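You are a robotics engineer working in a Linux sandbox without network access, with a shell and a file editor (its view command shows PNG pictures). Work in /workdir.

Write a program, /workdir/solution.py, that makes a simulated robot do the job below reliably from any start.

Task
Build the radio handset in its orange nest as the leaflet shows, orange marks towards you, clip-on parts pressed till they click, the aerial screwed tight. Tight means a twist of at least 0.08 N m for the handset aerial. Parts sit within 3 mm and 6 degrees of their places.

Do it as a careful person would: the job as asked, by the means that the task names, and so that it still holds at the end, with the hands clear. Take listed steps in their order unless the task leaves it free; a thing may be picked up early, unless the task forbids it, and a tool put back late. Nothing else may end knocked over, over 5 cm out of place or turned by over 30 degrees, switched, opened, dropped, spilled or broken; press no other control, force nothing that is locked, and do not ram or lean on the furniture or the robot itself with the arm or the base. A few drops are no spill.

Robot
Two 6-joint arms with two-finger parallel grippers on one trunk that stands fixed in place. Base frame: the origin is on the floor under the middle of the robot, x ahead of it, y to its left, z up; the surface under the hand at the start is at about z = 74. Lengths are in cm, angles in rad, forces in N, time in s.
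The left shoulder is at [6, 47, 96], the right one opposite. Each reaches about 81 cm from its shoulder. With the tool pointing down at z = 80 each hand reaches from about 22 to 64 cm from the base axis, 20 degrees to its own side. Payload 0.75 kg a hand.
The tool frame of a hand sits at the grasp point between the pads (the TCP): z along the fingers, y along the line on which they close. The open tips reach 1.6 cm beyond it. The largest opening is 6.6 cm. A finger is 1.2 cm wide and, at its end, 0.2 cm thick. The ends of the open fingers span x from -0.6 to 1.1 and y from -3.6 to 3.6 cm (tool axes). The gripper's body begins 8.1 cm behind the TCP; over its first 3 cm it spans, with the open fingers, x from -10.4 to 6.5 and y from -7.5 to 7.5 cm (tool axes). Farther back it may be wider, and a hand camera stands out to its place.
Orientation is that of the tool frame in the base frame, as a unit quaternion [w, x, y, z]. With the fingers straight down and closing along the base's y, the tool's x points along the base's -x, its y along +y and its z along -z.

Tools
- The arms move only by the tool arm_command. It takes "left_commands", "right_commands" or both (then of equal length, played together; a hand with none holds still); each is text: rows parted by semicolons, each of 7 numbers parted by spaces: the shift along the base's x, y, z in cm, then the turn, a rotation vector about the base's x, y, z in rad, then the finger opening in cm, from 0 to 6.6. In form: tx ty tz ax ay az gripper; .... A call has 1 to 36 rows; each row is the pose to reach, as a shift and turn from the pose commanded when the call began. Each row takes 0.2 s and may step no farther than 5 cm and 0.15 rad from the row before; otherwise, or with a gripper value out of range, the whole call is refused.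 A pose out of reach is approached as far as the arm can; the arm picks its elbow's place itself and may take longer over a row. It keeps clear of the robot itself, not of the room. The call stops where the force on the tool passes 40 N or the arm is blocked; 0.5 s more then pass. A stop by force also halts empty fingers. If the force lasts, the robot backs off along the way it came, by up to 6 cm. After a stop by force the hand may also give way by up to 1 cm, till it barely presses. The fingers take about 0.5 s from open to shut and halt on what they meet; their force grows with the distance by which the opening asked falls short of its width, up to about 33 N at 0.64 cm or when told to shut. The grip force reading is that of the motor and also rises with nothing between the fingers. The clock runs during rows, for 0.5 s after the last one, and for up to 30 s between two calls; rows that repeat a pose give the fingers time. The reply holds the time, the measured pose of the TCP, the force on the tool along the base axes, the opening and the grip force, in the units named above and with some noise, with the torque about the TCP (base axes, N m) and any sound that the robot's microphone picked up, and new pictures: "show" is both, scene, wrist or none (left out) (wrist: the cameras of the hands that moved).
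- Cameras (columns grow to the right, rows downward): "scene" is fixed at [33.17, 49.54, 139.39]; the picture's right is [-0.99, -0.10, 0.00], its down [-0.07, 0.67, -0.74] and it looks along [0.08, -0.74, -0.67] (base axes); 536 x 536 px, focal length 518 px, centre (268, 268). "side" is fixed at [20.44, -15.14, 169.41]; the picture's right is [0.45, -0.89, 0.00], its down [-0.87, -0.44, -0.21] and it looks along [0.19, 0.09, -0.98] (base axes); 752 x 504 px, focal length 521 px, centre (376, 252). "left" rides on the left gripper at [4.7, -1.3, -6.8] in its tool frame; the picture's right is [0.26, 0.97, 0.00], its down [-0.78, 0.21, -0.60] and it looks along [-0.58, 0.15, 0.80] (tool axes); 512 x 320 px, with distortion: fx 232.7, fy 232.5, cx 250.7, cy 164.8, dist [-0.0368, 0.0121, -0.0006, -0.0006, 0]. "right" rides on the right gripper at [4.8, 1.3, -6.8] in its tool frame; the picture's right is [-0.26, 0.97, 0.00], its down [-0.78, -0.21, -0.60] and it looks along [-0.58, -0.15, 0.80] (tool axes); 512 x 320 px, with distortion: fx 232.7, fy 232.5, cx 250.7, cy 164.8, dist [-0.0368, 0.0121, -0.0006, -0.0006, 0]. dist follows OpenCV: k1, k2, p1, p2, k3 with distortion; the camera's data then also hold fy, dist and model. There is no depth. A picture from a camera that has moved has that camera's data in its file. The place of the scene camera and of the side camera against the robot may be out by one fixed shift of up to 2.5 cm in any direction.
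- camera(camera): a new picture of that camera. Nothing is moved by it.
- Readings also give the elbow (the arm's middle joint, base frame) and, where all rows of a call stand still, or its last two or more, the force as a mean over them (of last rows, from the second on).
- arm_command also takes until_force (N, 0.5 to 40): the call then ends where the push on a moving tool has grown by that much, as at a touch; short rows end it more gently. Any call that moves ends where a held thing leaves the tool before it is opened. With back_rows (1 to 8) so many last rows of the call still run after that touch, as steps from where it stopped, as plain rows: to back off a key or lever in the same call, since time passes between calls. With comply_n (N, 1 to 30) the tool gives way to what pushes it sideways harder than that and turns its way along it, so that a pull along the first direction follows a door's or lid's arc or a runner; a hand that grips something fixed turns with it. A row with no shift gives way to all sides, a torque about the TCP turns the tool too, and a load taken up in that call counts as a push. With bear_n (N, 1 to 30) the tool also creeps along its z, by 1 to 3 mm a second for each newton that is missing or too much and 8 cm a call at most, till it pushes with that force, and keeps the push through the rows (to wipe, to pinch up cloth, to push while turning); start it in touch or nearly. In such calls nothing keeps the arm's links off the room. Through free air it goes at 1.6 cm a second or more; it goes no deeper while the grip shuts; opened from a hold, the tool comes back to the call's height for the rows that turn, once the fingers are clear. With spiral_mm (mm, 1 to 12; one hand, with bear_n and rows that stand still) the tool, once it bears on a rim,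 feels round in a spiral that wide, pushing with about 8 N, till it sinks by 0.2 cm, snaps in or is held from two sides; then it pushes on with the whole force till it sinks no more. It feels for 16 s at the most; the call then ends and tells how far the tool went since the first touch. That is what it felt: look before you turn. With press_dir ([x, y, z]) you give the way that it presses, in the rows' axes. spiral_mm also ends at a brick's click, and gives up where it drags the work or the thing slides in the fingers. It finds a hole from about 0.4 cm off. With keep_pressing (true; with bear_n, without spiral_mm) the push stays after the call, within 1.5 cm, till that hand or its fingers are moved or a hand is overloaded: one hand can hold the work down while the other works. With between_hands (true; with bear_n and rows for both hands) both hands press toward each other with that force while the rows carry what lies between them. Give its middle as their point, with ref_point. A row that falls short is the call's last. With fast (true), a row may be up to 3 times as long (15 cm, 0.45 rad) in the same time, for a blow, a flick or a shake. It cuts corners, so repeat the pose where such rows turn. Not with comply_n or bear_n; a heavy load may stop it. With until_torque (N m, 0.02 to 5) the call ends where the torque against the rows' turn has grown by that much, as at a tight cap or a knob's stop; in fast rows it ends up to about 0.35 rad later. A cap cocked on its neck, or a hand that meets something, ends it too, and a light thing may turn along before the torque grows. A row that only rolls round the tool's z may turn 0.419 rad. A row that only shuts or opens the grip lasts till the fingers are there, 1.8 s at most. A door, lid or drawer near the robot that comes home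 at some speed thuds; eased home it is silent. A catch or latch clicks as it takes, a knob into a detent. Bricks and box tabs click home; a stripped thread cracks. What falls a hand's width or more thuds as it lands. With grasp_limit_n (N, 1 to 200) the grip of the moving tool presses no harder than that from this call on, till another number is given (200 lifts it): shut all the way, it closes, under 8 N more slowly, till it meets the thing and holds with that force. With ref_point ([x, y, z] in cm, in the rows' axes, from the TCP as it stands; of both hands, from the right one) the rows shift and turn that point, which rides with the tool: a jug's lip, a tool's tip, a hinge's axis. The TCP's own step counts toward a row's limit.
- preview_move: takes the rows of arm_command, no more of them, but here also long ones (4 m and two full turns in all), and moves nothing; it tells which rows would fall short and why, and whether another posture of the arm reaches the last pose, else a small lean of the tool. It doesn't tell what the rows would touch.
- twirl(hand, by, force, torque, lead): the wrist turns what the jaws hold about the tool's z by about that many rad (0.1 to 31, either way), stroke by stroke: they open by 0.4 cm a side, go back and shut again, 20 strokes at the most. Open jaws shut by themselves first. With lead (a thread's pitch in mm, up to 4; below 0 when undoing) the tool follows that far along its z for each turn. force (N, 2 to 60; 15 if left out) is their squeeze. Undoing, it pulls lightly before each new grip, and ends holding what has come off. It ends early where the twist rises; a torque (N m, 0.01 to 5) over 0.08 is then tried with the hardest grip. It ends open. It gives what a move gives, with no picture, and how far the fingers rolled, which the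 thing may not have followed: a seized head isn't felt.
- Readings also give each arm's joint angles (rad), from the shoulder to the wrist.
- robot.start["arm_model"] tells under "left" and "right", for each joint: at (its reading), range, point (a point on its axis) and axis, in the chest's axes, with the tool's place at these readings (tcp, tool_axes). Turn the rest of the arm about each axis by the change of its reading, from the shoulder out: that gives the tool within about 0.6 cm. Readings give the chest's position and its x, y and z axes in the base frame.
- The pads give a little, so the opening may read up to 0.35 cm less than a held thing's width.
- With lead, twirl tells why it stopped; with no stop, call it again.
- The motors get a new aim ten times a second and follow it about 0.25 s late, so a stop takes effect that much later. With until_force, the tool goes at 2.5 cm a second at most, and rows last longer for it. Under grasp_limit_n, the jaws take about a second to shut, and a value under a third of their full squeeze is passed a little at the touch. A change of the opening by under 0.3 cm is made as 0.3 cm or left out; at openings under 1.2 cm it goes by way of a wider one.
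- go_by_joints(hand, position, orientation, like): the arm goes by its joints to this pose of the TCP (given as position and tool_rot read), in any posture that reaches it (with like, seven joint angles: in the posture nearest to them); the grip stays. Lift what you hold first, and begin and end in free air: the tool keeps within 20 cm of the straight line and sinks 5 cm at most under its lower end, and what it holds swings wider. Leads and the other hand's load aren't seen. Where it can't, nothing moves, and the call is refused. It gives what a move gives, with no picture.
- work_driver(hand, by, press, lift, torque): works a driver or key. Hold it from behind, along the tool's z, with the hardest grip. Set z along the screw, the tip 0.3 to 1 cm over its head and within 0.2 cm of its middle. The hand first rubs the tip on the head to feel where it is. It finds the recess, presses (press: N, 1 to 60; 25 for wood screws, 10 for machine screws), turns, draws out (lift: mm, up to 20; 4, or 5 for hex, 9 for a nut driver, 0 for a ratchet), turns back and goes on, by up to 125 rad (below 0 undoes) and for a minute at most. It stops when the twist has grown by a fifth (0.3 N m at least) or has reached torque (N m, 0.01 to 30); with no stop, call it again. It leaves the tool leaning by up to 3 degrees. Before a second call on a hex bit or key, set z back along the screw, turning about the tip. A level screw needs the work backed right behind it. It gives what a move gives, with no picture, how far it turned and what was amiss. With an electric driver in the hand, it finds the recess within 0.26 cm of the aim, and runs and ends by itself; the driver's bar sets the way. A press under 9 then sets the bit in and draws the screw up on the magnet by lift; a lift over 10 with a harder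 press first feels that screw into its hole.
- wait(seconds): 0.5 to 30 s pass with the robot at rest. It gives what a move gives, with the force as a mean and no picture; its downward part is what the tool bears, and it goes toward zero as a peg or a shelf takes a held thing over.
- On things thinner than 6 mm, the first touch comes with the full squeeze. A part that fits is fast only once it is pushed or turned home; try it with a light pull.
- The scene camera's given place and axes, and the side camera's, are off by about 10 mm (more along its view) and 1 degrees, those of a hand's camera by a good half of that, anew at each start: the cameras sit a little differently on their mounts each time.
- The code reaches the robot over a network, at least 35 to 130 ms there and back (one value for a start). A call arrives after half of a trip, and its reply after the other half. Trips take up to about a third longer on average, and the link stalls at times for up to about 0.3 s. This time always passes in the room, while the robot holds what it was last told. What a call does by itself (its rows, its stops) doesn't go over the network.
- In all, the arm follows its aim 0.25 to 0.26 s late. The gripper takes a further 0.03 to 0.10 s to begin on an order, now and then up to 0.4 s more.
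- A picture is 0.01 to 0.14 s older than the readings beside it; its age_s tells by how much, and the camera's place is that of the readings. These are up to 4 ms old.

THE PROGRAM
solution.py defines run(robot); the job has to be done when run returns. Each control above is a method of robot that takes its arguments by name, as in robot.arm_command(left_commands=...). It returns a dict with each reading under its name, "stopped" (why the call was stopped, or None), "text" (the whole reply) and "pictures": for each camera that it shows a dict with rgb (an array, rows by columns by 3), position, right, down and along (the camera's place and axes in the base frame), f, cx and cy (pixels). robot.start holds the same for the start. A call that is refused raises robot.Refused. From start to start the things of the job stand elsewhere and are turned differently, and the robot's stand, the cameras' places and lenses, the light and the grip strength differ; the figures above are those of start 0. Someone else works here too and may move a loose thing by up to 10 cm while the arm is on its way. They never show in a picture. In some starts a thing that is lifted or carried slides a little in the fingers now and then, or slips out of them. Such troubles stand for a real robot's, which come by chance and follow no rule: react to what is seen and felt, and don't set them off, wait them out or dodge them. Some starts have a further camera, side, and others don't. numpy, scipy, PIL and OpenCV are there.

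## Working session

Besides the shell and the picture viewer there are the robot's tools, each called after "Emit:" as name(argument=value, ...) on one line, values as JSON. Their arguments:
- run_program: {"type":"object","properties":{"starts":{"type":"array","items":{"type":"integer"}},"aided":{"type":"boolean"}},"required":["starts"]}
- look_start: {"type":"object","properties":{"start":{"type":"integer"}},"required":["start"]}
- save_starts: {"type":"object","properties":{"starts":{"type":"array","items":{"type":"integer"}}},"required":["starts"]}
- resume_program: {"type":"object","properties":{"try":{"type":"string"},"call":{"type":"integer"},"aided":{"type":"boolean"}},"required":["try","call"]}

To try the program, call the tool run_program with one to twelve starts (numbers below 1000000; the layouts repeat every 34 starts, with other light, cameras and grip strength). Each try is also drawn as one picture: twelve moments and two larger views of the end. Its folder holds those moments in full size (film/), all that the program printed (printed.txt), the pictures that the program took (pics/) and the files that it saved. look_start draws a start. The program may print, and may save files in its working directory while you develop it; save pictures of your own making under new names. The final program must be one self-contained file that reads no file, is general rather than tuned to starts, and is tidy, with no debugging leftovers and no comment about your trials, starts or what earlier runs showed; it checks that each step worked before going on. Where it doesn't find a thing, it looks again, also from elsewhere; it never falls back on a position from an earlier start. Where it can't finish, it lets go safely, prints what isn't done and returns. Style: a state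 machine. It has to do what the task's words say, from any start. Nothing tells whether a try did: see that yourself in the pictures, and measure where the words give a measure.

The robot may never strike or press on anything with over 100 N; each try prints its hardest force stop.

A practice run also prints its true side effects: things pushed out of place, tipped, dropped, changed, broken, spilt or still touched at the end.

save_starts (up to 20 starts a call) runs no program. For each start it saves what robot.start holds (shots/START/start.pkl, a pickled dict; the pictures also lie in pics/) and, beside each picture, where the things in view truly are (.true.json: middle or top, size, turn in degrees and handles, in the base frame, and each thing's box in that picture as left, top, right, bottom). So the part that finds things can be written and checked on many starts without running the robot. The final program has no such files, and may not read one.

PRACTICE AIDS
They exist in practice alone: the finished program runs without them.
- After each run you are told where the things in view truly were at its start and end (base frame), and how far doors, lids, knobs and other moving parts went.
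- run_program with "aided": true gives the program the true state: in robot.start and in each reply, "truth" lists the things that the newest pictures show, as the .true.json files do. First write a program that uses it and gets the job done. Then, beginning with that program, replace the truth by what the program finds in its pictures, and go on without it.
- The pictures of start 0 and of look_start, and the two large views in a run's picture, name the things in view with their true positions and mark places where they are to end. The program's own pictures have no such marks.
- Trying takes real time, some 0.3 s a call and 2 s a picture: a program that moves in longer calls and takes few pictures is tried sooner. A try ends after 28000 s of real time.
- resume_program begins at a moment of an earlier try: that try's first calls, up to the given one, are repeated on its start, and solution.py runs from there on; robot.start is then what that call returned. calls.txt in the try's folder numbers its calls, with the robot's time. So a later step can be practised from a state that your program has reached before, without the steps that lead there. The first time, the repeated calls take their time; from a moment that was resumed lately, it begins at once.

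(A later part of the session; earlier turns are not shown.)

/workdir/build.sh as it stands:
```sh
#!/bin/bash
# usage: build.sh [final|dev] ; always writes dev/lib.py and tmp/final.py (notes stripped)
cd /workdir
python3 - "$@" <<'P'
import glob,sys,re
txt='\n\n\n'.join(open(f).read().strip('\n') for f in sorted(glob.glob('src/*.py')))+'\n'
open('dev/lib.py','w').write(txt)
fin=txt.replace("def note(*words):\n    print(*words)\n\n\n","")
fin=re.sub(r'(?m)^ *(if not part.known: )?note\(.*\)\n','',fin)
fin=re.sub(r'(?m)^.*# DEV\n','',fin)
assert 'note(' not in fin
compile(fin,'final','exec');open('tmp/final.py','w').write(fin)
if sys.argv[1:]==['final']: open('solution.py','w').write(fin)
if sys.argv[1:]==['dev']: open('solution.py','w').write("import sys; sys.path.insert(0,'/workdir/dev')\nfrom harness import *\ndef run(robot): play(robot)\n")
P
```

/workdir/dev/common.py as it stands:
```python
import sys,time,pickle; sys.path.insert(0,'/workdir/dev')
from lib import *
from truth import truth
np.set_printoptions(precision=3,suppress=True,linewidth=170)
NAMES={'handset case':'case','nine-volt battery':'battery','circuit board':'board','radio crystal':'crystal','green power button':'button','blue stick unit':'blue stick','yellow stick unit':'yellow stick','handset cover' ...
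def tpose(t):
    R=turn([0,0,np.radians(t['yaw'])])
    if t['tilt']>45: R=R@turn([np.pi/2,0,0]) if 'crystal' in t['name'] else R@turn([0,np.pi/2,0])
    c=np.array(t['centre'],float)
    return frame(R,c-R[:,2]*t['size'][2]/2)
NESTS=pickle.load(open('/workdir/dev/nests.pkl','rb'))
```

```bash
cd /workdir; cat src/70_work.py src/75_order.py
```

```text
# ---------------------------------------------------------------- taking parts up and fitting them


def note(*words):
    print(*words)


def bell(offset, spread):
    return np.exp(-0.5 * (offset / spread) ** 2) / spread


class Seeker:
    """Where to set a part down next, given where it has been blocked and how the arm tends to miss."""

    SPAN = np.linspace(-0.4, 0.4, 41)
    PLACES = np.stack(np.meshgrid(SPAN, SPAN), -1)

    def __init__(self, doubt):
        far = np.linalg.norm(self.PLACES, axis=-1)
        self.chances = bell(far, doubt) + 0.15 * bell(far, 2.5 * doubt)
        self.drift, self.wanted = np.zeros(2), np.zeros(2)

    def aim(self):
        self.wanted = self.PLACES.reshape(-1, 2)[cv2.GaussianBlur(self.chances, (0, 0), 2.2).argmax()]
        return self.wanted - self.drift

    def landed(self, place):
        self.drift += 0.5 * np.clip(place - self.wanted, -0.2, 0.2)

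    def blocked(self, place):
        self.chances *= 1 - 0.85 * np.exp(-(np.linalg.norm(self.PLACES - place, axis=-1) / 0.08) ** 4)


class Worker(Looker):
    """What the hands can do with a part."""

    def __init__(self, robot):
        super().__init__(robot)
        self.pad_gives = []

    def reach_for(self, hand, part, move):
        """Brings the open fingers round a part, with a last look on the way; gives the tool's goal."""
        view = hand.travel(part.pose @ move.reach @ shift(z=-STANDOFF), self.scene.relief(), move.opening, look=True)
        if self.see(view, part) < 0.35:
            part.doubted = True
            raise Setback(f'the {part.name} is not where it was')
        goal, relief = part.pose @ move.reach, self.scene.relief(without=[part])
        if not np.isfinite(hand.postures(goal[None])[1] + relief.crowding(goal[None], move.grasp.width, move.opening - 0.3, 0.0)):
            raise Setback(f'there is no room to take the {part.name} so')
        hand.glide(goal @ shift(z=-0.7), 1.2)
        hand.learn(goal @ shift(z=-0.7))
        hand.glide(goal, hand.SLOW)
        hand.settle(goal, 0.15, tries=2)
        return goal

    def take(self, hand, part, move):
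        """Grips a part. The crystal's two long sides look alike; if the grip shows them swapped, it is let go again."""
        goal, grasp = self.reach_for(hand, part, move), move.grasp
        note('   miss', hand.miss(goal).round(2))
        hand.grip(0.0, grasp.hold.squeeze)
        give = grasp.width - hand.arm.width
        note('   width', hand.arm.width, 'of', grasp.width, 'miss', hand.miss(goal).round(2), hand.arm.reply[hand.side + '_gripper_force'])
        missed = not -0.2 < give < min(0.45, 0.7 * grasp.width)
        swapped = (part.name == 'crystal' and grasp.width > 1 and not missed
                   and (hand.arm.width + np.median(self.pad_gives or 0.11) > 1.35) != (grasp.width > 1.35))
        if missed or swapped:
            hand.grip(move.opening)
            if swapped:
                part.local, part.ends_alike = part.local @ part.about_middle(ON_EDGE), True
            self.scene.put(part, self.scene.nest, part.pose, spreads(part.pose, np.eye(3), 0.04, 0.15))
            part.sure = self.see(hand.glide(hand.pose @ shift(z=-STANDOFF), look=True), part) > 0.4 and swapped
            if missed:
                raise Setback(f'the fingers did not close on the {part.name}')
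            return False
        if part.name in ('case', 'battery', 'board'):
            self.pad_gives.append(give)
        pose = nudge(hand.pose, gap(hand.pose, goal) * [0, 1, 0, 1, 0, 1]) @ inverse(grasp.pose)
        self.scene.put(part, hand, pose, np.zeros((6, 6)))
        hand.load, hand.held_width = part, hand.arm.width
        hand.may_have_slid(1.0)
        return True

    def lift(self, hand):
        self.see(hand.glide(raised(hand.pose, 1.5), look=True), hand.load)

    def tool_for(self, hand, target, like):
        """The tool pose, nearest to like, at which the load lies at the target."""
        part = hand.load
        return part.nearest(target, like @ part.local) @ inverse(part.local)

    def let_go(self, hand, play):
        hand.arm.lean = np.zeros(6)
        hand.arm.send([hand.arm.aim_for(hand.arm.joints, 0)])
        hand.grip(min(WIDEST, hand.arm.width + 0.2 + 2 * play))
        hand.load = None

    def put_down(self, hand, move):
        part = hand.load
        view = hand.travel(raised(self.tool_for(hand, move.target, move.drop), 1.5), self.scene.relief(), look=True)
        hand.may_have_slid(0.5)
        self.see(view, part)
        goal = self.tool_for(hand, move.target, move.drop)
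        hand.glide(raised(goal, -0.15), hand.SLOW)
        note('   miss', hand.miss(goal).round(2))
        pose = part.pose
        self.let_go(hand, PLAY)
        self.scene.lay(part, pose)
        part.sure = self.see(hand.glide(hand.pose @ shift(z=-STANDOFF), look=True), part) > 0.4

    def put_aside(self, hand, grasp):
        """Lays the load down as it is held, where it is easiest to take on to its seat from."""
        part, relief = hand.load, self.scene.relief()
        held = Planner(part, [hand], 0.5, [Grasp(inverse(part.local), grasp.width, grasp.hold, 0.0)])
        steady = part.rests + (UPSIDE_DOWN,) * (part.name == 'crystal')
        for (rests, height), homes in product(((steady, 0.0), (steady, 0.3), (steady, 0.7), ([part.pose[:3, :3]], 1.2)), held.HOMES):
            moves = [move for stop in held.stops(relief, homes, rests, height) if np.isfinite((move := held.link(stop, stop)).cost)]
            if moves:
                break
        else:
            raise Setback(f'there is nowhere to lay the {part.name} down')
        onward = Planner(part, list(self.hands.values()))
        seat = onward.rate(self.scene.seat_of(part), relief, seat=True)
        self.put_down(hand, min(moves, key=lambda move: move.cost / 2 + min(onward.link(onward.rate(move.target, relief), seat).cost, 30)))

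    def turn_over(self, hand, grasp):
        """The crystal's ends look alike, but only one clicks in: this one is taken out and laid down as the wrong one."""
        part = hand.load
        part.local, part.ends_alike = part.local @ part.about_middle(UPSIDE_DOWN if part.pose[2, 2] > 0 else UPRIGHT), False
        hand.may_have_slid(1.5)
        self.see(hand.glide(raised(hand.pose, 2.5), look=True), part)
        self.put_aside(hand, grasp)

    def hover(self, hand, goal):
        """The lowest pose over the goal in which hand and load are well clear of all things."""
        return raised(goal, max(0, 1.1 - self.scene.relief().headroom(goal[None], hand.points(), 0.8)[0]))

    def vantage(self, hand, goal):
        """A pose near the goal from which the camera sees the load's host, and the load against a ground that is unlike it."""
        part, view = hand.load, hand.blank(hand.arm.width)
        host, across = self.scene.named[part.host], unit(goal[:3, 1] * [1, 1, 0])
        held = visible_edges(view, part.shape, view.sees(part)).points
        choices = []
        for x, y in ((0, 0), (0, 4), (0, -4), (0, 6), (0, -6), (3, 0), (-3, 0), (5, 0), (-5, 0)):
            pose = self.hover(hand, shift(*(y * across + x * np.cross(Z, across))) @ goal)
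            camera = pose @ hand.calibration.mount
            back = inverse(camera)
            screens = [(body.shape, back @ (pose @ body.local if body is part else body.pose))
                       for body in self.scene.others(view, host) if body is part or body.fitted]
            worth = min(len(visible_edges(view, host.shape, back @ host.pose, screens).index), 200)
            if part.name == 'button' and len(held):
                eye, points = apply(inverse(host.pose), camera[:3, 3]), apply(inverse(host.pose) @ pose @ part.local, held)
                worth -= 150 * host.shape.hides(eye, eye + 4 * (points - eye)).mean()
            choices.append((worth - 8 * np.linalg.norm((pose - goal)[:3, 3]) - 20 * hand.postures(pose[None], 0)[1][0], pose))
        return max(choices, key=lambda choice: choice[0])[1]

    def line_up(self, hand, move):
        """Looks at the load and its host, and brings the load to just over its seat."""
        part = hand.load

        def above():
            return raised(self.tool_for(hand, self.scene.seat_of(part), move.drop), part.entry + 0.85)

        spot = self.vantage(hand, above())
        note('   vantage', (spot - above())[:3, 3].round(1))
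        view = hand.travel(spot, self.scene.relief(), look=True)
        hand.may_have_slid(0.6)
        self.see(view, part)
        hover = self.hover(hand, above())
        if np.linalg.norm((hover - hand.pose)[:2, 3]) > 1:
            over = line(hand.pose, hover, 12)
            top = max(self.hover(hand, pose)[2, 3] for pose in over)
            way = [over[0], *(raised(pose, top - pose[2, 3]) for pose in over), hover]
            self.see(hand.run(hand.joints_along(way), 1.5, look=True), part)
        height = hand.miss(above())[2]
        if height > 1:
            hand.glide(self.hover(hand, above()))
            view = hand.glide(above(), 0.8, look=height > 2.5)
            if view:
                self.see(view, part)
        return raised(above(), -part.entry - 0.85)

    def peck(self, hand, goal, seeker):
        """Sets the load down lightly at the most promising place; gives how far from its seat it rests."""
        part = hand.load
        foot = part.local[:3, 3]
        hand.land(shift(*seeker.aim()) @ raised(goal, part.entry - 0.15), 1.0)
        first = hand.miss(goal, foot)
        seeker.landed(first[:2])
        if first[2] > part.entry + 0.6 or np.linalg.norm(first[:2]) > 1.0:
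            raise Setback(f'the {part.name} is held up well short of its seat')
        hand.press(hand.pose, foot, 10)
        note('   peck', seeker.wanted.round(2), first.round(2), hand.miss(goal, foot).round(2), hand.arm.force, hand.arm.clicked, hand.arm.width)
        return hand.miss(goal, foot)

    def seek(self, hand, move):
        """Tries place after place till the load sinks in and, if it can be pressed hard enough, clicks."""
        part = hand.load
        foot = part.local[:3, 3]
        hand.arm.clicked = False
        for doubt, pecks in ((0.05, 7), (0.08, 14)):
            goal, seeker, highest = self.line_up(hand, move), Seeker(doubt), -np.inf
            if move.grasp.hold.squeeze < FULL_SQUEEZE:
                hand.grip(0.0)
            for _ in range(pecks):
                miss = self.peck(hand, goal, seeker)
                highest = max(highest, min(miss[2], part.entry + 0.3))
                sunk = miss[2] < max(0.75 * part.entry, highest - 0.2)
                if part.joint == 'loose' and sunk and (miss[2] < 0.12 or np.linalg.norm(miss[:2]) < 0.15):
                    return self.centre(hand, goal)
                if part.joint == 'thread' and sunk:
                    part.caught = True
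                    return
                if part.joint == 'clip' and (sunk or hand.arm.clicked):
                    if self.clip(hand, goal, foot, (16, 22, 28, 33)) or hand.miss(goal, foot)[2] < -0.08:
                        return
                seeker.blocked(miss[:2])
        raise Setback(f'the {part.name} does not go in')

    def centre(self, hand, goal):
        """Slides a load that has play in its pocket to the middle of it."""
        foot = hand.load.local[:3, 3]
        if np.linalg.norm(hand.miss(goal, foot)[:2]) > 0.13:
            hand.settle(raised(goal, hand.miss(goal, foot)[2] + 0.1), 0.1, foot, tries=8)
            hand.press(hand.pose, foot, 7)
            note('   centred', hand.miss(goal, foot).round(2))

    def clip(self, hand, goal, point, forces):
        """Presses ever harder till a click is heard."""
        for force in forces:
            if hand.arm.clicked or hand.miss(goal, point)[2] < -0.35:
                break
            hand.press(hand.pose, point, force)
            note('   press', force, hand.miss(goal, point).round(2), hand.arm.force, hand.arm.clicked)
        return hand.arm.clicked

    def sweep(self, hand, pose, axis):
        """The turns of the tool about the axis between which a stroke is to run, clockwise from above."""
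        angles = np.linspace(-2, 2, 41)
        tools = np.array([spun(pose, angle, axis) for angle in angles])
        joints, cost = hand.postures(tools, 3)
        cost += 0.01 * np.abs(angles)
        cost[np.abs(joints - np.unwrap(joints, axis=0) - (joints - np.unwrap(joints, axis=0))[20]).max(axis=1) > 1] = np.inf
        cost[np.isinf(self.scene.relief().crowding(tools, hand.arm.width, hand.arm.width + 0.9))] += 10
        low = high = 20
        while high - low < 14 and min(cost[low - 1], cost[high + 1]) < max(cost[20] + 1, 2 if high - low > 6 else 9):
            low, high = (low - 1, high) if cost[low - 1] <= cost[high + 1] else (low, high + 1)
        if high - low < 3:
            raise Setback(f'the {hand.side} hand has no room to turn')
        return angles[high], angles[low]

    def screw(self, hand):
        """Runs the load down stroke by stroke, and ends with short, firm ones; tells whether it was felt to be tight.

        A stroke balks where the twist stops it or has grown, or where the pads slide on the load.
        """
        part, arm = hand.load, hand.arm
        pose, foot = hand.pose, part.local[:3, 3]
        axis, width = apply(pose, foot), arm.width
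        first, last = self.sweep(hand, pose, axis)
        note('   sweep', first, last)
        start, firm, balks, lift, free = 0.0, False, 0, 0.15, []
        while part.turned < THREAD + 12:
            before = hand.pose
            arm.send(hand.orbit(pose, axis, start, last, 7.0), 0.0, grasp_limit_n=25 if firm else 13,
                     until_torque=0.14 + 0.04 * balks * (part.turned < THREAD))
            went = -rotvec(hand.pose[:3, :3] @ before[:3, :3].T)[2]
            part.turned += went
            felt = np.r_[hand.miss(pose, foot), arm.reply[hand.side + '_ft_torque'][2]]
            change = felt - np.median(free[-5:], axis=0) if len(free) > 1 else np.zeros(4)
            balked = bool(arm.reply['stopped']) or np.linalg.norm(change[:3]) > 0.3 or change[3] > 0.09
            note('   stroke', round(went, 2), round(part.turned, 1), felt.round(2), change.round(2), 'firm' * int(firm), 'balked' * int(balked))
            balks = balks + 1 if balked and firm else 0
            if balks >= (2 if part.turned > THREAD + 0.8 else 4):
                return True
            if not (firm or balked) and went > 0.2:
                free.append(felt)
            firm = balked or part.turned + first - last > THREAD + 0.2
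            again = min(first, last + 0.7) if firm else first
            still, back = arm.aim_for(arm.joints, 0), hand.orbit(raised(pose, lift), axis, start - went, again)
            arm.send([still, still, *back, back[-1]], [0.0] + [width + 0.85] * (len(back) + 2))
            start, lift = again, np.clip(lift - 0.4 * hand.miss(pose, foot)[2], -0.3, 0.6)
            note('   back', hand.miss(pose, foot).round(2))
            hand.settle(spun(pose, start, axis), 0.25, foot, tries=3)
            hand.grip(0.0, 25 if firm else 13)
            if abs(arm.width - width) > 0.2:
                raise Setback(f'the fingers lost the {part.name}')
        return False

    def leave(self, hand):
        """Lets go of the load where it is, and looks at it from a little higher."""
        part = hand.load
        pose = part.nearest(self.scene.seat_of(part), part.pose)
        spread = (0.005, 0.04) if hand.arm.clicked else (0.03, 0.15)
        self.let_go(hand, SEAT_PLAY)
        self.scene.put(part, self.scene.nest, pose, spreads(pose, np.eye(3), *spread))
        part.sure = False
        self.see(hand.glide(raised(hand.pose, 3.0), look=True), part)
        if hand.arm.lost:
            hand.arm.regain()
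        note('   seated off', self.scene.offset(part).round(2))

    def push(self, hand, part):
        """Presses the part down with the shut fingers till it clicks."""
        spot = {'cover': (-1.6, 0.4, COVER_TOP), 'board': (-1, -0.3, BOARD_TOP)}.get(part.name)
        place = apply(part.pose, spot) if spot else np.r_[part.middle[:2], apply(part.pose, part.shape.hull)[:, 2].max()]
        tools = np.array([frame(turn(yaw * Z) @ turn(tilt * Y) @ DOWN) for yaw in np.radians(np.arange(0, 360, 15))
                          for tilt in np.radians(np.arange(-40, 41, 8))])
        tips = np.c_[PAD_X - 0.45 * np.sign(tools[:, 2, 0]), 0 * tools[:, 2, 0], TIP + 0 * tools[:, 2, 0]]
        tools[:, :3, 3] = place - np.einsum('nij,nj->ni', tools[:, :3, :3], tips)
        joints, cost = hand.postures(tools, 6)
        cost += 3 * tools[:, 2, 0] ** 2 + 0.3 * np.abs(joints - hand.arm.joints).max(axis=1)
        cost += self.scene.relief(without=[part]).crowding(tools, 0, 0, 1.3)
        if np.isinf(cost.min()):
            raise Setback(f'there is no room to press on the {part.name}')
        goal, tip = tools[cost.argmin()], tips[cost.argmin()]
        note('   push', cost.min().round(1), np.degrees(np.arcsin(goal[2, 0])).round())
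        hand.travel(raised(goal, 2.0), self.scene.relief(), 0.0)
        hand.land(goal, 1.0)
        note('   landed', hand.miss(goal, tip).round(2))
        self.clip(hand, goal, tip, (14, 21, 27, 32, 35))
        hand.glide(raised(hand.pose, 2.0))

    def sits(self, part):
        """Whether a part that has just been let go is seen at its seat, at once or at a closer look."""
        views = []
        while True:
            offset = self.scene.offset(part)
            if self.last_share > 0.4 and np.linalg.norm(offset[:3]) < 0.07 and np.linalg.norm(offset[3:] * [1, 1, 0.5]) < 0.22:
                sighting = self.finder.compare([self.last_view, *views[:-1]], part, [part.pose])
                note('   sits', round(sighting.merit, 2), round(sighting.lead, 2), part.alike(sighting.pose, part.pose))
                if part.joint == 'thread' or sighting.lead > 0.08 or len(views) == 2:
                    return part.joint == 'thread' or sighting.lead < 0.08 or part.alike(sighting.pose, part.pose)
            if len(views) == 2:
                return False
            views.append(self.close_look(part, part.pose, views))
            self.see(views[-1], part)

    def missing(self, parts):
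        """Those of these fitted parts that cannot be seen at their seats."""
        views = []
        while parts and len(views) < 4:
            views.append(self.close_look(parts[0], parts[0].pose, views))
            shares = self.scene.take_in(views[-1])
            note('   review', ' '.join(f'{other.name}:{share:.2f}' for other, share in shares.items()))
            parts = [part for part in parts if shares.get(part, 0) < 0.3]
        return parts

    def set_down(self, hand):
        """As a last resort: lowers the load on to whatever is under it and lets go."""
        if hand.holding:
            part = hand.load
            with suppress(Setback):
                hand.glide(raised(hand.pose, -self.scene.relief().headroom(hand.pose[None], hand.points(), 0.1)[0]), 0.3)
            self.scene.lose(part)
            self.let_go(hand, PLAY)
            hand.glide(raised(hand.pose, 5.0))

    def come_free(self, hand, move):
        """After a setback: leaves the hand empty and clear of all things."""
        part = hand.load
        if part and part.caught:
            self.leave(hand)
            if self.last_share < 0.3:
                self.scene.lose(part)
        elif part and not hand.holding:
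            hand.load = None
            self.scene.lose(part)
        if self.scene.nest.known and self.scene.relief().headroom(hand.pose[None], hand.points(), 1.0)[0] < 3:
            hand.glide(raised(hand.pose, 3.0))
        if hand.arm.lost:
            hand.arm.regain()
        if hand.load:
            self.put_aside(hand, move.grasp)
            part.sure = False
# ---------------------------------------------------------------- what to move next


class Foreman:
    """Chooses the next move: that of the part that is due, unless another has to be shifted first."""

    def __init__(self, scene, hands):
        self.scene, self.hands = scene, list(hands.values())
        self.outlooks = {}

    def loose(self):
        return [part for part in self.scene.parts if not part.fitted]

    def relief_for(self, part):
        """How things will stand when the part is due, but for the loose ones."""
        index = self.scene.parts.index(part)
        return self.scene.relief(without=self.scene.parts[index:], fitted=self.scene.parts[:index])

    def chain(self, part, slack):
        """The moves that take the due part to its seat, or any other there by way of a free place on the table."""
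        scene, later = self.scene, None if part is self.loose()[0] else self.relief_for(part)
        return Planner(part, self.hands, slack).chain(part.pose, scene.relief(without=[part]), scene.seat_of(part), later)

    def gets_shut_in(self, part):
        """Whether the part can be taken up now, but hardly once the handset has grown."""
        if np.linalg.norm(part.middle - self.scene.nest.middle) > 20:
            return False
        planner, (place, later) = Planner(part, self.hands), self.outlooks.get(part, (np.zeros(3), 0))
        if np.linalg.norm(place - part.middle) > 0.7:
            _, later = self.outlooks[part] = part.middle, planner.ease(part.pose, self.relief_for(part))
        return later > 12 and planner.ease(part.pose, self.scene.relief(without=self.loose())) < min(later - 6, 30)

    def in_the_way(self, part, slack):
        """The loose parts that make it hard to take this one up or to fit it, the worst first."""
        planner, seat = Planner(part, self.hands, slack), self.scene.seat_of(part)

        def hardship(*gone):
            relief = self.scene.relief(without=[part, *gone])
            return min(planner.ease(part.pose, relief), 50) + min(planner.rate(seat, relief, seat=True).costs.min(), 50)

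        def distance(other):
            return min(np.linalg.norm(apply(other.pose, other.shape.table[::8, :3]) - place, axis=1).min() for place in (part.middle, seat[:3, 3]))

        near = sorted((other for other in self.loose() if other is not part and other.known and distance(other) < 13), key=distance)
        now, best = hardship(), hardship(*near)
        if best > now - planner.REGRASP:
            return []
        return sorted(near, key=lambda other: min(hardship(other), now - 1) + 0.01 * distance(other) - 0.5 * (hardship(*(set(near) - {other})) > best + 1))

    def moves_for(self, part, spared):
        """The part and its moves, or one that is in its way and the moves of that; None if there is no way."""
        for slack in (1.0, 0.3, 0.05):
            chain = self.chain(part, slack)
            if not chain or sum(move.cost for move in chain) > 16:
                for other in self.in_the_way(part, slack)[:3]:
                    if other not in spared and (moves := self.chain(other, slack)):
                        return other, moves
            if chain:
                return part, chain
        return None

    def next_moves(self, spared=()):
        """A part, and the moves that take it to its seat, if there is a way; the spared parts are not shifted before they are due."""
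        due, *later = self.loose()
        if due.caught:
            planner = Planner(due, self.hands, 0.5)
            seat = planner.rate(due.pose, self.scene.relief(without=[due]), seat=True)
            return due, [move for move in [planner.link(seat, seat)] if np.isfinite(move.cost)]
        urgent = [part for part in later if part.known and part not in spared and self.gets_shut_in(part)]
        for part in (*urgent, due):
            if found := self.moves_for(part, spared):
                return found
        return due, []
```

```bash
cd /workdir; cat src/80_build.py; cat dev/harness.py
```

```text
# ---------------------------------------------------------------- the job


class Step(Enum):
    SURVEY = auto()
    CHOOSE = auto()
    SEARCH = auto()
    LOCATE = auto()
    PLAN = auto()
    PICK = auto()
    LAY = auto()
    INSERT = auto()
    TURN_OVER = auto()
    SCREW = auto()
    RELEASE = auto()
    PRESS = auto()
    VERIFY = auto()
    REVIEW = auto()
    PRESS_AGAIN = auto()
    RECOVER = auto()
    FINISH = auto()
    DONE = auto()


class Job:
    """The state machine. Each step is a method that gives the next step, or raises a setback."""

    MOST_SETBACKS, MOST_PICKS, MOST_SEARCHES, MOST_DEAD_ENDS = 40, 16, 6, 4

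    def __init__(self, robot):
        self.robot, self.worker = robot, Worker(robot)
        self.scene, self.foreman = self.worker.scene, Foreman(self.worker.scene, self.worker.hands)
        self.part = self.move = self.hand = None
        self.surveyed = self.last_move = self.home = self.tight = False
        self.setbacks = self.recoveries = self.dead_ends = self.failed_picks = 0
        self.picks, self.searches, self.unclipped = Counter(), Counter(), []

    def advance(self, step):
        try:
            return getattr(self, step.name.lower())()
        except (Setback, self.robot.Refused) as trouble:
            print(f'Setback in {step.name}: {trouble}')
            self.setbacks += 1
            if step in (Step.PICK, Step.INSERT, Step.SCREW):
                self.part.mishaps.append(self.hand.pose)
            return Step.RECOVER if self.setbacks < self.MOST_SETBACKS else Step.FINISH

    def survey(self):
        worker = self.worker
        for hand in worker.hands.values():
            hand.arm.regain()
        views = [view for side in SIDES for view in worker.calibrate(side)]
        bench = worker.finder.region()
        worker.pick_out(worker.look_over(bench, 24, views, 12), self.scene.parts, bench)
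        self.surveyed = True
        return Step.CHOOSE

    def choose(self):
        """What has to be found out before the next move. A part that is not due yet may stay lost for now."""
        loose = self.foreman.loose()
        if self.unclipped:
            return Step.PRESS_AGAIN
        if not loose or any(hand.arm.popped for hand in self.worker.hands.values()):
            return Step.REVIEW
        for self.part in loose:
            if self.part.known and self.part.doubted:
                return Step.LOCATE
        self.part = loose[0]
        if self.picks[self.part] >= self.MOST_PICKS or not self.part.known and self.searches[self.part] >= self.MOST_SEARCHES:
            return Step.FINISH
        if not self.part.known or any(not part.known and self.searches[part] < 2 for part in loose):
            return Step.SEARCH
        return Step.PLAN if self.part.sure else Step.LOCATE

    def search(self):
        lost = [part for part in self.foreman.loose() if not part.known]
        self.searches.update(lost)
        self.worker.search(lost, max(self.searches[part] for part in lost))
        self.worker.false_leads = [(part, place) for part, place in self.worker.false_leads if part.known]
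        return Step.CHOOSE

    def locate(self):
        part = self.part
        if self.worker.inspect(part):
            self.searches[part] = 0
            part.caught &= np.linalg.norm(self.scene.offset(part) * [3, 3, 0, 1, 1, 0.3]) < 0.6
        else:
            self.give_up_place(f'The {part.name} is not where it was thought to be.')
        return Step.CHOOSE

    def give_up_place(self, reason):
        """The part is to be sought anew, and first elsewhere."""
        print(reason)
        self.worker.false_leads.append((self.part, self.part.middle))
        self.scene.lose(self.part)
        self.failed_picks = 0

    def plan(self):
        self.part, moves = self.foreman.next_moves({part for part, count in self.picks.items() if count > 3})
        note('   plan', self.part.name, [(move.side, round(float(move.cost), 1), round(float(np.degrees(np.arcsin(move.drop[2, 0]))))) for move in moves])
        if not moves or self.failed_picks >= 3:
            self.dead_ends += not moves
            self.give_up_place(f'The {self.part.name} cannot be taken from where it seems to be.')
            return Step.CHOOSE if self.dead_ends < self.MOST_DEAD_ENDS else Step.FINISH
        self.move, self.last_move = moves[0], len(moves) == 1
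        return Step.PICK if self.part.sure else Step.LOCATE

    def pick(self):
        self.picks[self.part] += 1
        self.failed_picks += 1
        self.hand = self.worker.hands[self.move.side]
        if not self.worker.take(self.worker.use(self.move.side), self.part, self.move):
            return Step.CHOOSE
        self.failed_picks = 0
        if self.part.caught:
            return Step.SCREW
        self.worker.lift(self.hand)
        return Step.INSERT if self.last_move else Step.LAY

    def lay(self):
        self.worker.put_down(self.hand, self.move)
        return Step.CHOOSE

    def insert(self):
        self.home = False
        try:
            self.worker.seek(self.hand, self.move)
        except Setback:
            if not (self.hand.holding and self.hand.arm.clicked):
                raise
        self.home = self.part.joint == 'loose' or self.part.joint == 'clip' and self.hand.arm.clicked
        return Step.TURN_OVER if self.part.name == 'crystal' and not self.home else Step.RELEASE

    def turn_over(self):
        self.worker.turn_over(self.hand, self.move.grasp)
        return Step.CHOOSE

    def screw(self):
        self.tight, self.home = self.worker.screw(self.hand), True
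        return Step.RELEASE

    def release(self):
        """A thread that has only caught is gripped anew, in the way that is best for turning."""
        self.worker.leave(self.hand)
        return Step.VERIFY if self.home else Step.CHOOSE if self.part.caught else Step.PRESS

    def press(self):
        try:
            self.worker.push(self.hand, self.part)
        except Setback:
            if not self.hand.arm.clicked:
                raise
            self.worker.come_free(self.hand, self.move)
        self.home = self.hand.arm.clicked
        return Step.VERIFY

    def verify(self):
        """A click shows that a clip is home; any other part has to be seen at its seat."""
        part = self.part
        part.fitted = self.home and (part.joint == 'clip' or self.worker.sits(part))
        if not part.fitted:
            part.sure = False
            raise Setback(f'the {part.name} is not home')
        print(f'The {part.name} is fitted.')
        return Step.CHOOSE

    def review(self):
        """Looks the handset over: at the end, and after a pop, which tells that a clip has come undone."""
        missing, popped = self.worker.missing(self.scene.exposed), False
        for hand in self.worker.hands.values():
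            popped, hand.arm.popped = popped or hand.arm.popped, False
        for part in missing:
            print(f'The {part.name} is no longer at its seat.')
            self.scene.lose(part)
        if popped and not missing:
            self.unclipped = [part for part in self.scene.exposed if part.joint == 'clip']
        return Step.CHOOSE if self.unclipped or self.foreman.loose() else Step.FINISH

    def press_again(self):
        self.hand.arm.clicked = False
        self.worker.push(self.worker.use(self.hand.side), self.unclipped.pop(0))
        if self.hand.arm.clicked:
            self.unclipped = []
        return Step.CHOOSE

    def recover(self):
        self.recoveries += 1
        for hand in self.worker.hands.values():
            if self.recoveries > 2:
                self.worker.set_down(hand)
            self.worker.come_free(hand, self.move)
        self.recoveries = 0
        return Step.CHOOSE if self.surveyed else Step.SURVEY

    def finish(self):
        for side, hand in self.worker.hands.items():
            for action in (lambda: self.worker.come_free(hand, self.move), lambda: self.worker.set_down(hand), lambda: self.worker.park(side)):
                with suppress(Setback, self.robot.Refused):
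                    action()
        undone = [part.name for part in self.foreman.loose()]
        if undone:
            print(f'Not fitted: {", ".join(undone)}.')
        else:
            print('The handset is built.' if self.tight else 'All parts are fitted, but the aerial was not felt to be tight.')
        return Step.DONE


def run(robot):
    job, step = Job(robot), Step.SURVEY
    while step is not Step.DONE:
        step = job.advance(step)
import sys,os; sys.path.insert(0,'/workdir/dev')
from common import *
import lib,traceback,builtins
def _note(*w):
    with open('notes.txt','a') as f: print(*w,file=f)
lib.note=note=_note
lib.print=lambda *w:(_note('>>',*w),builtins.print(*w) if 'fitted.' not in w[0] else None)
class Tap:
    def __init__(s,robot,n=0,start=None): s._r=robot;s.n=n;s.start=start or robot.start;s.Refused=robot.Refused;s.truth={};s.t=0;s.grab(robot.start)
    def grab(s,r):
        s.t=r.get('t',s.t)
        for t in r.get('truth') or []:
            if t['name'] in NAMES: s.truth[NAMES[t['name']]]=t
    def __getattr__(s,k):
        f=getattr(s._r,k)
        def g(**a):
            try: r=f(**a)
            except s.Refused as e: s.n+=1;note('   REFUSED',e);raise
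            s.n+=1;s.grab(r)
            with open('replies.txt','a') as f_: print('#',s.n,k,{x:y for x,y in a.items() if 'commands' not in x},'\n'+'\n'.join(l for l in r['text'].split('\n') if not l.startswith(('chest','truth')))[:1500],file=f_)
            if r.get('stopped'): note('   STOP',r['stopped'][:90])
            if r.get('heard'): note('   HEARD',r['heard'])
            return r
        return g
SHAPES={'nest':nest_shape(),**{p.name:p.shape for p in kit()}}
def save(job,step,tag):
    ids={id(b.shape):b.name for b in job.scene.named.values()};ids[id(job.robot)]='robot';ids.update({id(h.arm.reply):'reply' for h in job.worker.hands.values()})
    class P(pickle.Pickler):
        def persistent_id(s,o): return ids.get(id(o))
    with open(f'ck_{tag}.pkl','wb') as f: P(f).dump((job,step.name,job.robot.truth))
def load(path,robot):
    class U(pickle.Unpickler):
        def persistent_load(s,k): return robot if k=='robot' else robot._r.start if k=='reply' else SHAPES[k]
    job,step,tr=U(open(path,'rb')).load()
    for b in job.scene.named.values(): b.__dict__.setdefault('ends_alike',b.name=='crystal');b.__dict__.setdefault('turned',0.0);b.__dict__.setdefault('mishaps',[]);b.clear_share=.7 if b.name=='crystal' else .58
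    job.__dict__.setdefault('recoveries',0);job.__dict__.setdefault('tight',False);job.__dict__.setdefault('dead_ends',0);job.__dict__.setdefault('failed_picks',0);job.scene.nest.fitted=True;job.__dict__.setdefault('unclipped',[]);[h.arm.__dict__.setdefault('popped',False) for h in job.worker.hands.values()]
    robot.truth={**tr,**robot.truth};return job,Step[step]
TAP=[None]
_take=Scene.take_in
def take_in(self,view,only=None):
    pri={b.name:view.sees(b) for b in self.others(view,None)}
    m=_take(self,view,only)
    if TAP[0]:
        pickle.dump(dict(joints=view.joints,side=view.hand.side,mount=view.hand.calibration.mount,width=view.width,cam=view.pose,prior=pri,post={b.name:view.sees(b) for b in self.others(view,None)},merits={b.name:x for b,x in m.items()},held=view.hand.load and view.hand.load.name,meta=view.meta),open('v%03d.pkl'%view.call,'wb'))
        note('   [v%03d]'%view.call)
    return m
Scene.take_in=take_in
_init=HandView.__init__
def init(self,picture,hand,width): _init(self,picture,hand,width);self.meta={k:v for k,v in picture.items() if k!='rgb'};self.call=TAP[0].n if TAP[0] else 0
HandView.__init__=init
def versus(job):
    out=[]
    for p in job.scene.parts:
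        t=job.robot.truth.get(p.name)
        if t and p.known: out.append('%s %s'%(p.name,(p.middle-t['centre']).round(1)))
        else: out.append(p.name+' ?')
    note('   vs truth',' '.join(out))
def play(robot,run=None,call=0,until=None,step=None):
    if run:
        src=f'/workdir/runs/{run}';robot=Tap(robot,call,pickle.load(open(src+'/start.pkl','rb')));job,at=load(f'{src}/ck_{call}.pkl',robot)
    else:
        robot=Tap(robot);job,at=Job(robot),Step.SURVEY
    step=Step[step] if step else at
    pickle.dump(robot.start,open('start.pkl','wb'));TAP[0]=robot
    while step is not Step.DONE:
        if step.name!='CHOOSE': note('==',step.name,job.part.name if job.part else '','call',robot.n,'t',round(robot.t),'cpu',round(time.process_time()))
        if step.name not in('PLAN','VERIFY'): save(job,step,robot.n)
        if until and until(job,step): break
        before=step
        try: step=job.advance(step)
        except Exception: note(traceback.format_exc());builtins.print('CRASH',traceback.format_exc()[-200:]);return
        if before.name=='SURVEY': versus(job)
        if before.name=='VERIFY' and (t:=robot.truth.get(job.part.name)): note('   truth',t['centre'],t['yaw'],t['tilt'])
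```

```bash
cd /workdir; ./build.sh dev; cat solution.py; cat dev/sm.py
```

```text
import sys; sys.path.insert(0,'/workdir/dev')
from harness import *
def run(robot): play(robot)
# sm.py RUN... : one short line per part
import sys,re,glob
for a in sys.argv[1:]:
  for d in sorted(glob.glob(f'/workdir/runs/{a}*')):
    t=open(d+'/notes.txt').read();S={};order=[];cur=None;flags=[]
    for l in t.split('\n'):
        m=re.match(r'== (\w+) (.*?) ?call (\d+) t (\d+) cpu (\d+)',l)
        if m:
            st,cur,c,T,cpu=m.groups();s=S.setdefault(cur,dict(p=0,k=0,x=''))
            if st=='PICK': s['p']+=1
            if st in('TURN_OVER','PRESS','SEARCH'): s['x']+=st[0]
        elif l.startswith('   peck'): s['k']+=1
        elif l.startswith('   stroke'): s['s']=l.split()[2]
        elif l.startswith('   truth'):
            v=[float(x) for x in re.findall(r'-?[\d.]+',l)]
            if cur=='case': o=v
            exp={'case':(0,0,75.4),'battery':(0,0,75.8),'board':(0,0,76.6),'crystal':(1.1,0,77.7),'button':(-1.3,-1.1,78.3),'blue stick':(0,4.2,78.6),'yellow stick':(0,-4.2,78.6),'cover':(0,0,77.8),'aerial':(1.5,0,83.5),'lens':(-1.4,1.3,79.7),'blue cap':(0,4.2,80.3),'yellow cap':(0,-4.2,80.3)}[cur]
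            try: e=[v[0]-o[0]-exp[0],v[1]-o[1]-exp[1],v[2]-exp[2]]
            except NameError: e=[0,0,v[2]-exp[2]]
            if max(map(abs,e[:2]))>.21 or abs(e[2])>.11 or v[4]>2 or cur in('case','battery','board','cover') and abs(v[3]+90)>3: s['x']+=' !!%s yaw %g tilt %g'%([round(x,1) for x in e],v[3],v[4])
        elif l.startswith('>>') and 'fitted.' not in l or 'STOP' in l and 'torque grew' not in l or 'Traceback' in l or 'REFUSED' in l: flags.append('c%s %s'%(c,re.sub(r'\s+',' ',l).replace('>> ','').replace('Setback in ','')[:75]))
    print(d.split('/')[-1],'t',T,'cpu',cpu,' '.join('%s:%d/%d%s%s'%(''.join(x[:2] for x in n.split()),s['p'],s['k'],s['x'],'@'+s['s'] if 's' in s else '') for n,s in S.items() if n))
    for f in flags[:12]: print('    ',f)
```

Emit:
run_program(starts=[112,87,71,72], aided=true)

```text
start 112: the program ran to its end; ended at 1499 s after 535 calls; force stops 0; side effects: none; picture: runs/040_start112/film.png
truly, at the start (base frame, cm): handset case middle [59.8, 24.8, 74.8], turned 105.0 degrees; nine-volt battery middle [64.0, -3.5, 74.8], turned 112.0 degrees; circuit board middle [40.8, 23.0, 74.8], turned -6.0 degrees; radio crystal middle [38.0, -21.7, 74.4], turned 50.0 degrees; green power button middle [62.8, 3.9, 74.6], turned -30.0 degrees; blue stick unit middle [41.4, -28.0, 75.3], turned 125.0 degrees; yellow stick unit middle [45.5, -20.6, 75.3], turned -93.0 degrees; handset cover middle [55.1, -21.5, 76.0], turned 85.0 degrees; handset aerial middle [61.2, -13.9, 78.5], turned -92.0 degrees; red lamp lens middle [36.8, 6.0, 74.7], turned -150.0 degrees; blue thumb cap middle [59.2, -2.7, 74.7], turned -156.0 degrees; yellow thumb cap middle [41.5, -10.4, 74.7], turned 7.0 degrees; new white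 gear middle [45.2, 35.5, 75.1], turned -90.0 degrees
truly, at the end (base frame, cm): handset case middle [51.7, -3.0, 75.4], turned -90.0 degrees; nine-volt battery middle [51.7, -3.3, 75.8], turned -90.0 degrees; circuit board middle [51.7, -3.0, 76.6], turned -90.0 degrees; radio crystal middle [52.8, -3.0, 77.7], turned 89.0 degrees; green power button middle [50.4, -4.1, 78.3], turned 21.0 degrees; blue stick unit middle [51.7, 1.2, 78.6], turned 180.0 degrees; yellow stick unit middle [51.7, -7.2, 78.6], turned 180.0 degrees; handset cover middle [51.7, -3.0, 77.8], turned -90.0 degrees; handset aerial middle [53.2, -3.0, 83.5], turned -50.0 degrees; red lamp lens middle [50.3, -1.7, 79.7], turned -32.0 degrees; blue thumb cap middle [51.7, 1.2, 80.3], turned -171.0 degrees; yellow thumb cap middle [51.7, -7.2, 80.3], turned 7.0 degrees; new white gear middle [45.2, 35.5, 75.1], turned -90.0 degrees; red thumb nut middle [52.2, 52.0, 80.3], turned -90.0 degrees; clear bridge middle [52.2, 52.0, 79.1], turned -90.0 degrees; green gear middle [52.2, 45.9, 76.2], turned -90.0 degrees
Setback in PICK: the fingers did not close on the crystal
Setback in PICK: the crystal is not where it was
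Setback in INSERT: the crystal does not go in
The handset is built.

start 87: the program ran to its end; ended at 1121 s after 393 calls; force stops 0; side effects: none; picture: runs/040_start87/film.png
truly, at the start (base frame, cm): handset case middle [33.5, 4.8, 74.8], turned -89.0 degrees; nine-volt battery middle [44.4, -12.2, 74.8], turned 25.0 degrees; circuit board middle [35.8, 22.4, 74.8], turned -82.0 degrees; radio crystal middle [33.6, -12.9, 74.4], turned 105.0 degrees; green power button middle [27.0, 14.1, 74.6], turned 17.0 degrees; blue stick unit middle [51.0, -9.5, 75.3], turned 21.0 degrees; yellow stick unit middle [63.3, -12.8, 75.3], turned 20.0 degrees; handset cover middle [59.0, 3.1, 76.0], turned -78.0 degrees; handset aerial middle [57.9, -8.8, 78.5], turned -81.0 degrees; red lamp lens middle [50.7, 22.2, 74.7], turned -40.0 degrees; blue thumb cap middle [43.5, -17.6, 74.7], turned 53.0 degrees; yellow thumb cap middle [54.7, 20.6, 74.7], turned -41.0 degrees; new white gear middle [40.2, 45.5, 75.1], turned -90.0 degrees
truly, at the end (base frame, cm): handset case middle [46.7, 7.1, 75.4], turned -90.0 degrees; nine-volt battery middle [46.7, 6.9, 75.8], turned -90.0 degrees; circuit board middle [46.7, 7.1, 76.6], turned -90.0 degrees; green power button middle [45.4, 6.0, 78.3], turned -170.0 degrees; blue stick unit middle [46.7, 11.3, 78.6], turned 90.0 degrees; yellow stick unit middle [46.7, 2.9, 78.6], turned -90.0 degrees; handset cover middle [46.7, 7.1, 77.8], turned -90.0 degrees; handset aerial middle [48.2, 7.1, 83.5], turned -89.0 degrees; red lamp lens middle [45.3, 8.4, 79.7], turned -55.0 degrees; blue thumb cap middle [46.7, 11.3, 80.3], turned 143.0 degrees; yellow thumb cap middle [46.7, 2.9, 80.3], turned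 -9.0 degrees; new white gear middle [40.2, 45.5, 75.1], turned -90.0 degrees; green cell middle [43.5, -56.2, 76.1], turned -50.0 degrees; red thumb nut middle [47.2, 62.0, 80.3], turned -90.0 degrees; green gear middle [47.2, 55.9, 76.2], turned -90.0 degrees; clear bridge middle [47.2, 62.0, 79.1], turned -90.0 degrees
The battery is not where it was thought to be.
Setback in INSERT: the battery is held up well short of its seat
Setback in PICK: the left arm was stopped: stopped in row 3 (left hand): the held thing left the tool; the commanded pose is now the measured one
Setback in PRESS_AGAIN: there is no room to press on the board
The handset is built.

start 71: the program ran to its end; ended at 934 s after 320 calls; force stops 0; side effects: none; picture: runs/040_start71/film.png
truly, at the start (base frame, cm): handset case middle [39.7, 2.6, 74.8], turned 30.0 degrees; nine-volt battery middle [42.4, 14.7, 74.8], turned -24.0 degrees; circuit board middle [56.5, 25.3, 74.8], turned 177.0 degrees; radio crystal middle [39.9, -12.0, 74.4], turned 89.0 degrees; green power button middle [44.6, 32.0, 74.6], turned 8.0 degrees; blue stick unit middle [46.0, -6.9, 75.3], turned 28.0 degrees; yellow stick unit middle [44.6, -13.0, 75.3], turned -149.0 degrees; handset cover middle [63.8, 1.1, 76.0], turned -79.0 degrees; handset aerial middle [55.8, -12.4, 78.5], turned -81.0 degrees; red lamp lens middle [49.4, 19.3, 74.7], turned -117.0 degrees; blue thumb cap middle [34.9, -11.9, 74.7], turned -19.0 degrees; yellow thumb cap middle [44.3, -18.9, 74.7], turned -111.0 degrees; new white gear middle [45.2, 45.5, 75.1], turned -90.0 degrees
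truly, at the end (base frame, cm): handset case middle [51.6, 6.9, 75.4], turned -90.0 degrees; circuit board middle [51.6, 6.9, 76.6], turned -90.0 degrees; radio crystal middle [52.7, 6.9, 77.7], turned 90.0 degrees; green power button middle [50.3, 5.8, 78.3], turned -162.0 degrees; blue stick unit middle [51.6, 11.1, 78.6], turned 90.0 degrees; yellow stick unit middle [51.6, 2.7, 78.6], turned 180.0 degrees; handset cover middle [51.6, 6.9, 77.8], turned -90.0 degrees; handset aerial middle [53.1, 6.9, 83.5], turned -11.0 degrees; red lamp lens middle [50.2, 8.2, 79.7], turned -119.0 degrees; blue thumb cap middle [51.6, 11.1, 80.3], turned -4.0 degrees; yellow thumb cap middle [51.6, 2.7, 80.3], turned 11.0 degrees; new white gear middle [45.2, 45.5, 75.1], turned -90.0 degrees; green cell middle [48.5, -56.2, 76.1], turned -50.0 degrees; red thumb nut middle [52.2, 62.0, 80.3], turned -90.0 degrees; green gear middle [52.2, 55.9, 76.2], turned -90.0 degrees; clear bridge middle [52.2, 62.0, 79.1], turned -90.0 degrees
The handset is built.

start 72: the program ran to its end; ended at 937 s after 311 calls; force stops 0; side effects: none; picture: runs/040_start72/film.png
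truly, at the start (base frame, cm): handset case middle [34.5, 4.0, 74.8], turned -101.0 degrees; nine-volt battery middle [39.6, -6.9, 74.8], turned -1.0 degrees; circuit board middle [51.2, 27.3, 74.8], turned 90.0 degrees; radio crystal middle [32.5, -6.6, 74.4], turned 19.0 degrees; green power button middle [41.8, -13.9, 74.6], turned -147.0 degrees; blue stick unit middle [30.5, 15.1, 75.3], turned 89.0 degrees; yellow stick unit middle [54.3, -13.5, 75.3], turned 15.0 degrees; handset cover middle [60.3, 11.0, 76.0], turned -89.0 degrees; handset aerial middle [58.7, -5.4, 78.5], turned -73.0 degrees; red lamp lens middle [40.4, 26.1, 74.7], turned 90.0 degrees; blue thumb cap middle [38.9, -18.4, 74.7], turned -13.0 degrees; yellow thumb cap middle [51.0, -18.1, 74.7], turned 160.0 degrees; new white gear middle [40.2, 45.5, 75.1], turned -90.0 degrees; handset leaflet middle [76.0, 16.9, 87.3], turned -89.0 degrees; green gear middle [47.2, 55.9, 76.2], turned -90.0 degrees
truly, at the end (base frame, cm): handset case middle [46.6, 6.9, 75.4], turned -90.0 degrees; nine-volt battery middle [46.6, 6.6, 75.8], turned -90.0 degrees; radio crystal middle [47.7, 6.9, 77.7], turned 90.0 degrees; green power button middle [45.3, 5.8, 78.3], turned -153.0 degrees; blue stick unit middle [46.6, 11.1, 78.6], turned 89.0 degrees; yellow stick unit middle [46.6, 2.7, 78.6], turned -90.0 degrees; handset cover middle [46.6, 6.9, 77.8], turned -90.0 degrees; handset aerial middle [48.1, 6.9, 83.5], turned -60.0 degrees; red lamp lens middle [45.3, 8.2, 79.7], turned -61.0 degrees; blue thumb cap middle [46.6, 11.1, 80.3], turned -134.0 degrees; yellow thumb cap middle [46.6, 2.7, 80.3], turned -143.0 degrees; new white gear middle [40.2, 45.5, 75.1], turned -90.0 degrees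; green cell middle [43.5, -56.2, 76.1], turned -50.0 degrees; red thumb nut middle [47.2, 62.0, 80.3], turned -90.0 degrees; green gear middle [47.2, 55.9, 76.2], turned -90.0 degrees; clear bridge middle [47.2, 62.0, 79.1], turned -90.0 degrees
The handset is built.
```

```bash
cd /workdir; python3 dev/sm.py 040
```

```text
040_start112 t 1492 cpu 395 ca:2/1 ae:3/1@19.8 ba:2/1 blca:2/1 bo:1/1 cr:9/36TTT bu:2/2 blst:1/1 yest:1/1 co:1/1 le:1/1 yeca:1/1
     c151 PICK: the fingers did not close on the crystal
     c215 PICK: the crystal is not where it was
     c223 INSERT: the crystal does not go in
     c533 The handset is built.
040_start71 t 924 cpu 234 ca:1/1 ba:1/1 co:2/1 bo:1/4 cr:2/3 bu:1/1 blst:2/3 yest:1/1 ae:2/1@20.1 le:1/1 blca:1/1 yeca:1/1
     c318 The handset is built.
040_start72 t 928 cpu 223 ca:1/1 ba:1/1 bo:1/1 cr:2/1 bu:1/1 blst:1/1 yest:2/2P co:2/1 ae:2/1@20.3 le:1/1 blca:1/3 yeca:1/1
     c309 The handset is built.
040_start87 t 1113 cpu 285 ca:1/1 ba:3/1SS bo:1/1 cr:4/2T bu:1/1 blst:2/1 yest:2/1 co:1/1 ae:2/1@19.8 le:1/1 blca:1/1 yeca:1/1
     c36 The battery is not where it was thought to be.
     c48 INSERT: the battery is held up well short of its seat
     c59  STOP stopped in row 3 (left hand): the held thing left the tool; the comma
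     c59 PICK: the left arm was stopped: stopped in row 3 (left hand): the held thin
     c215 PRESS_AGAIN: there is no room to press on the board
     c391 The handset is built.
```

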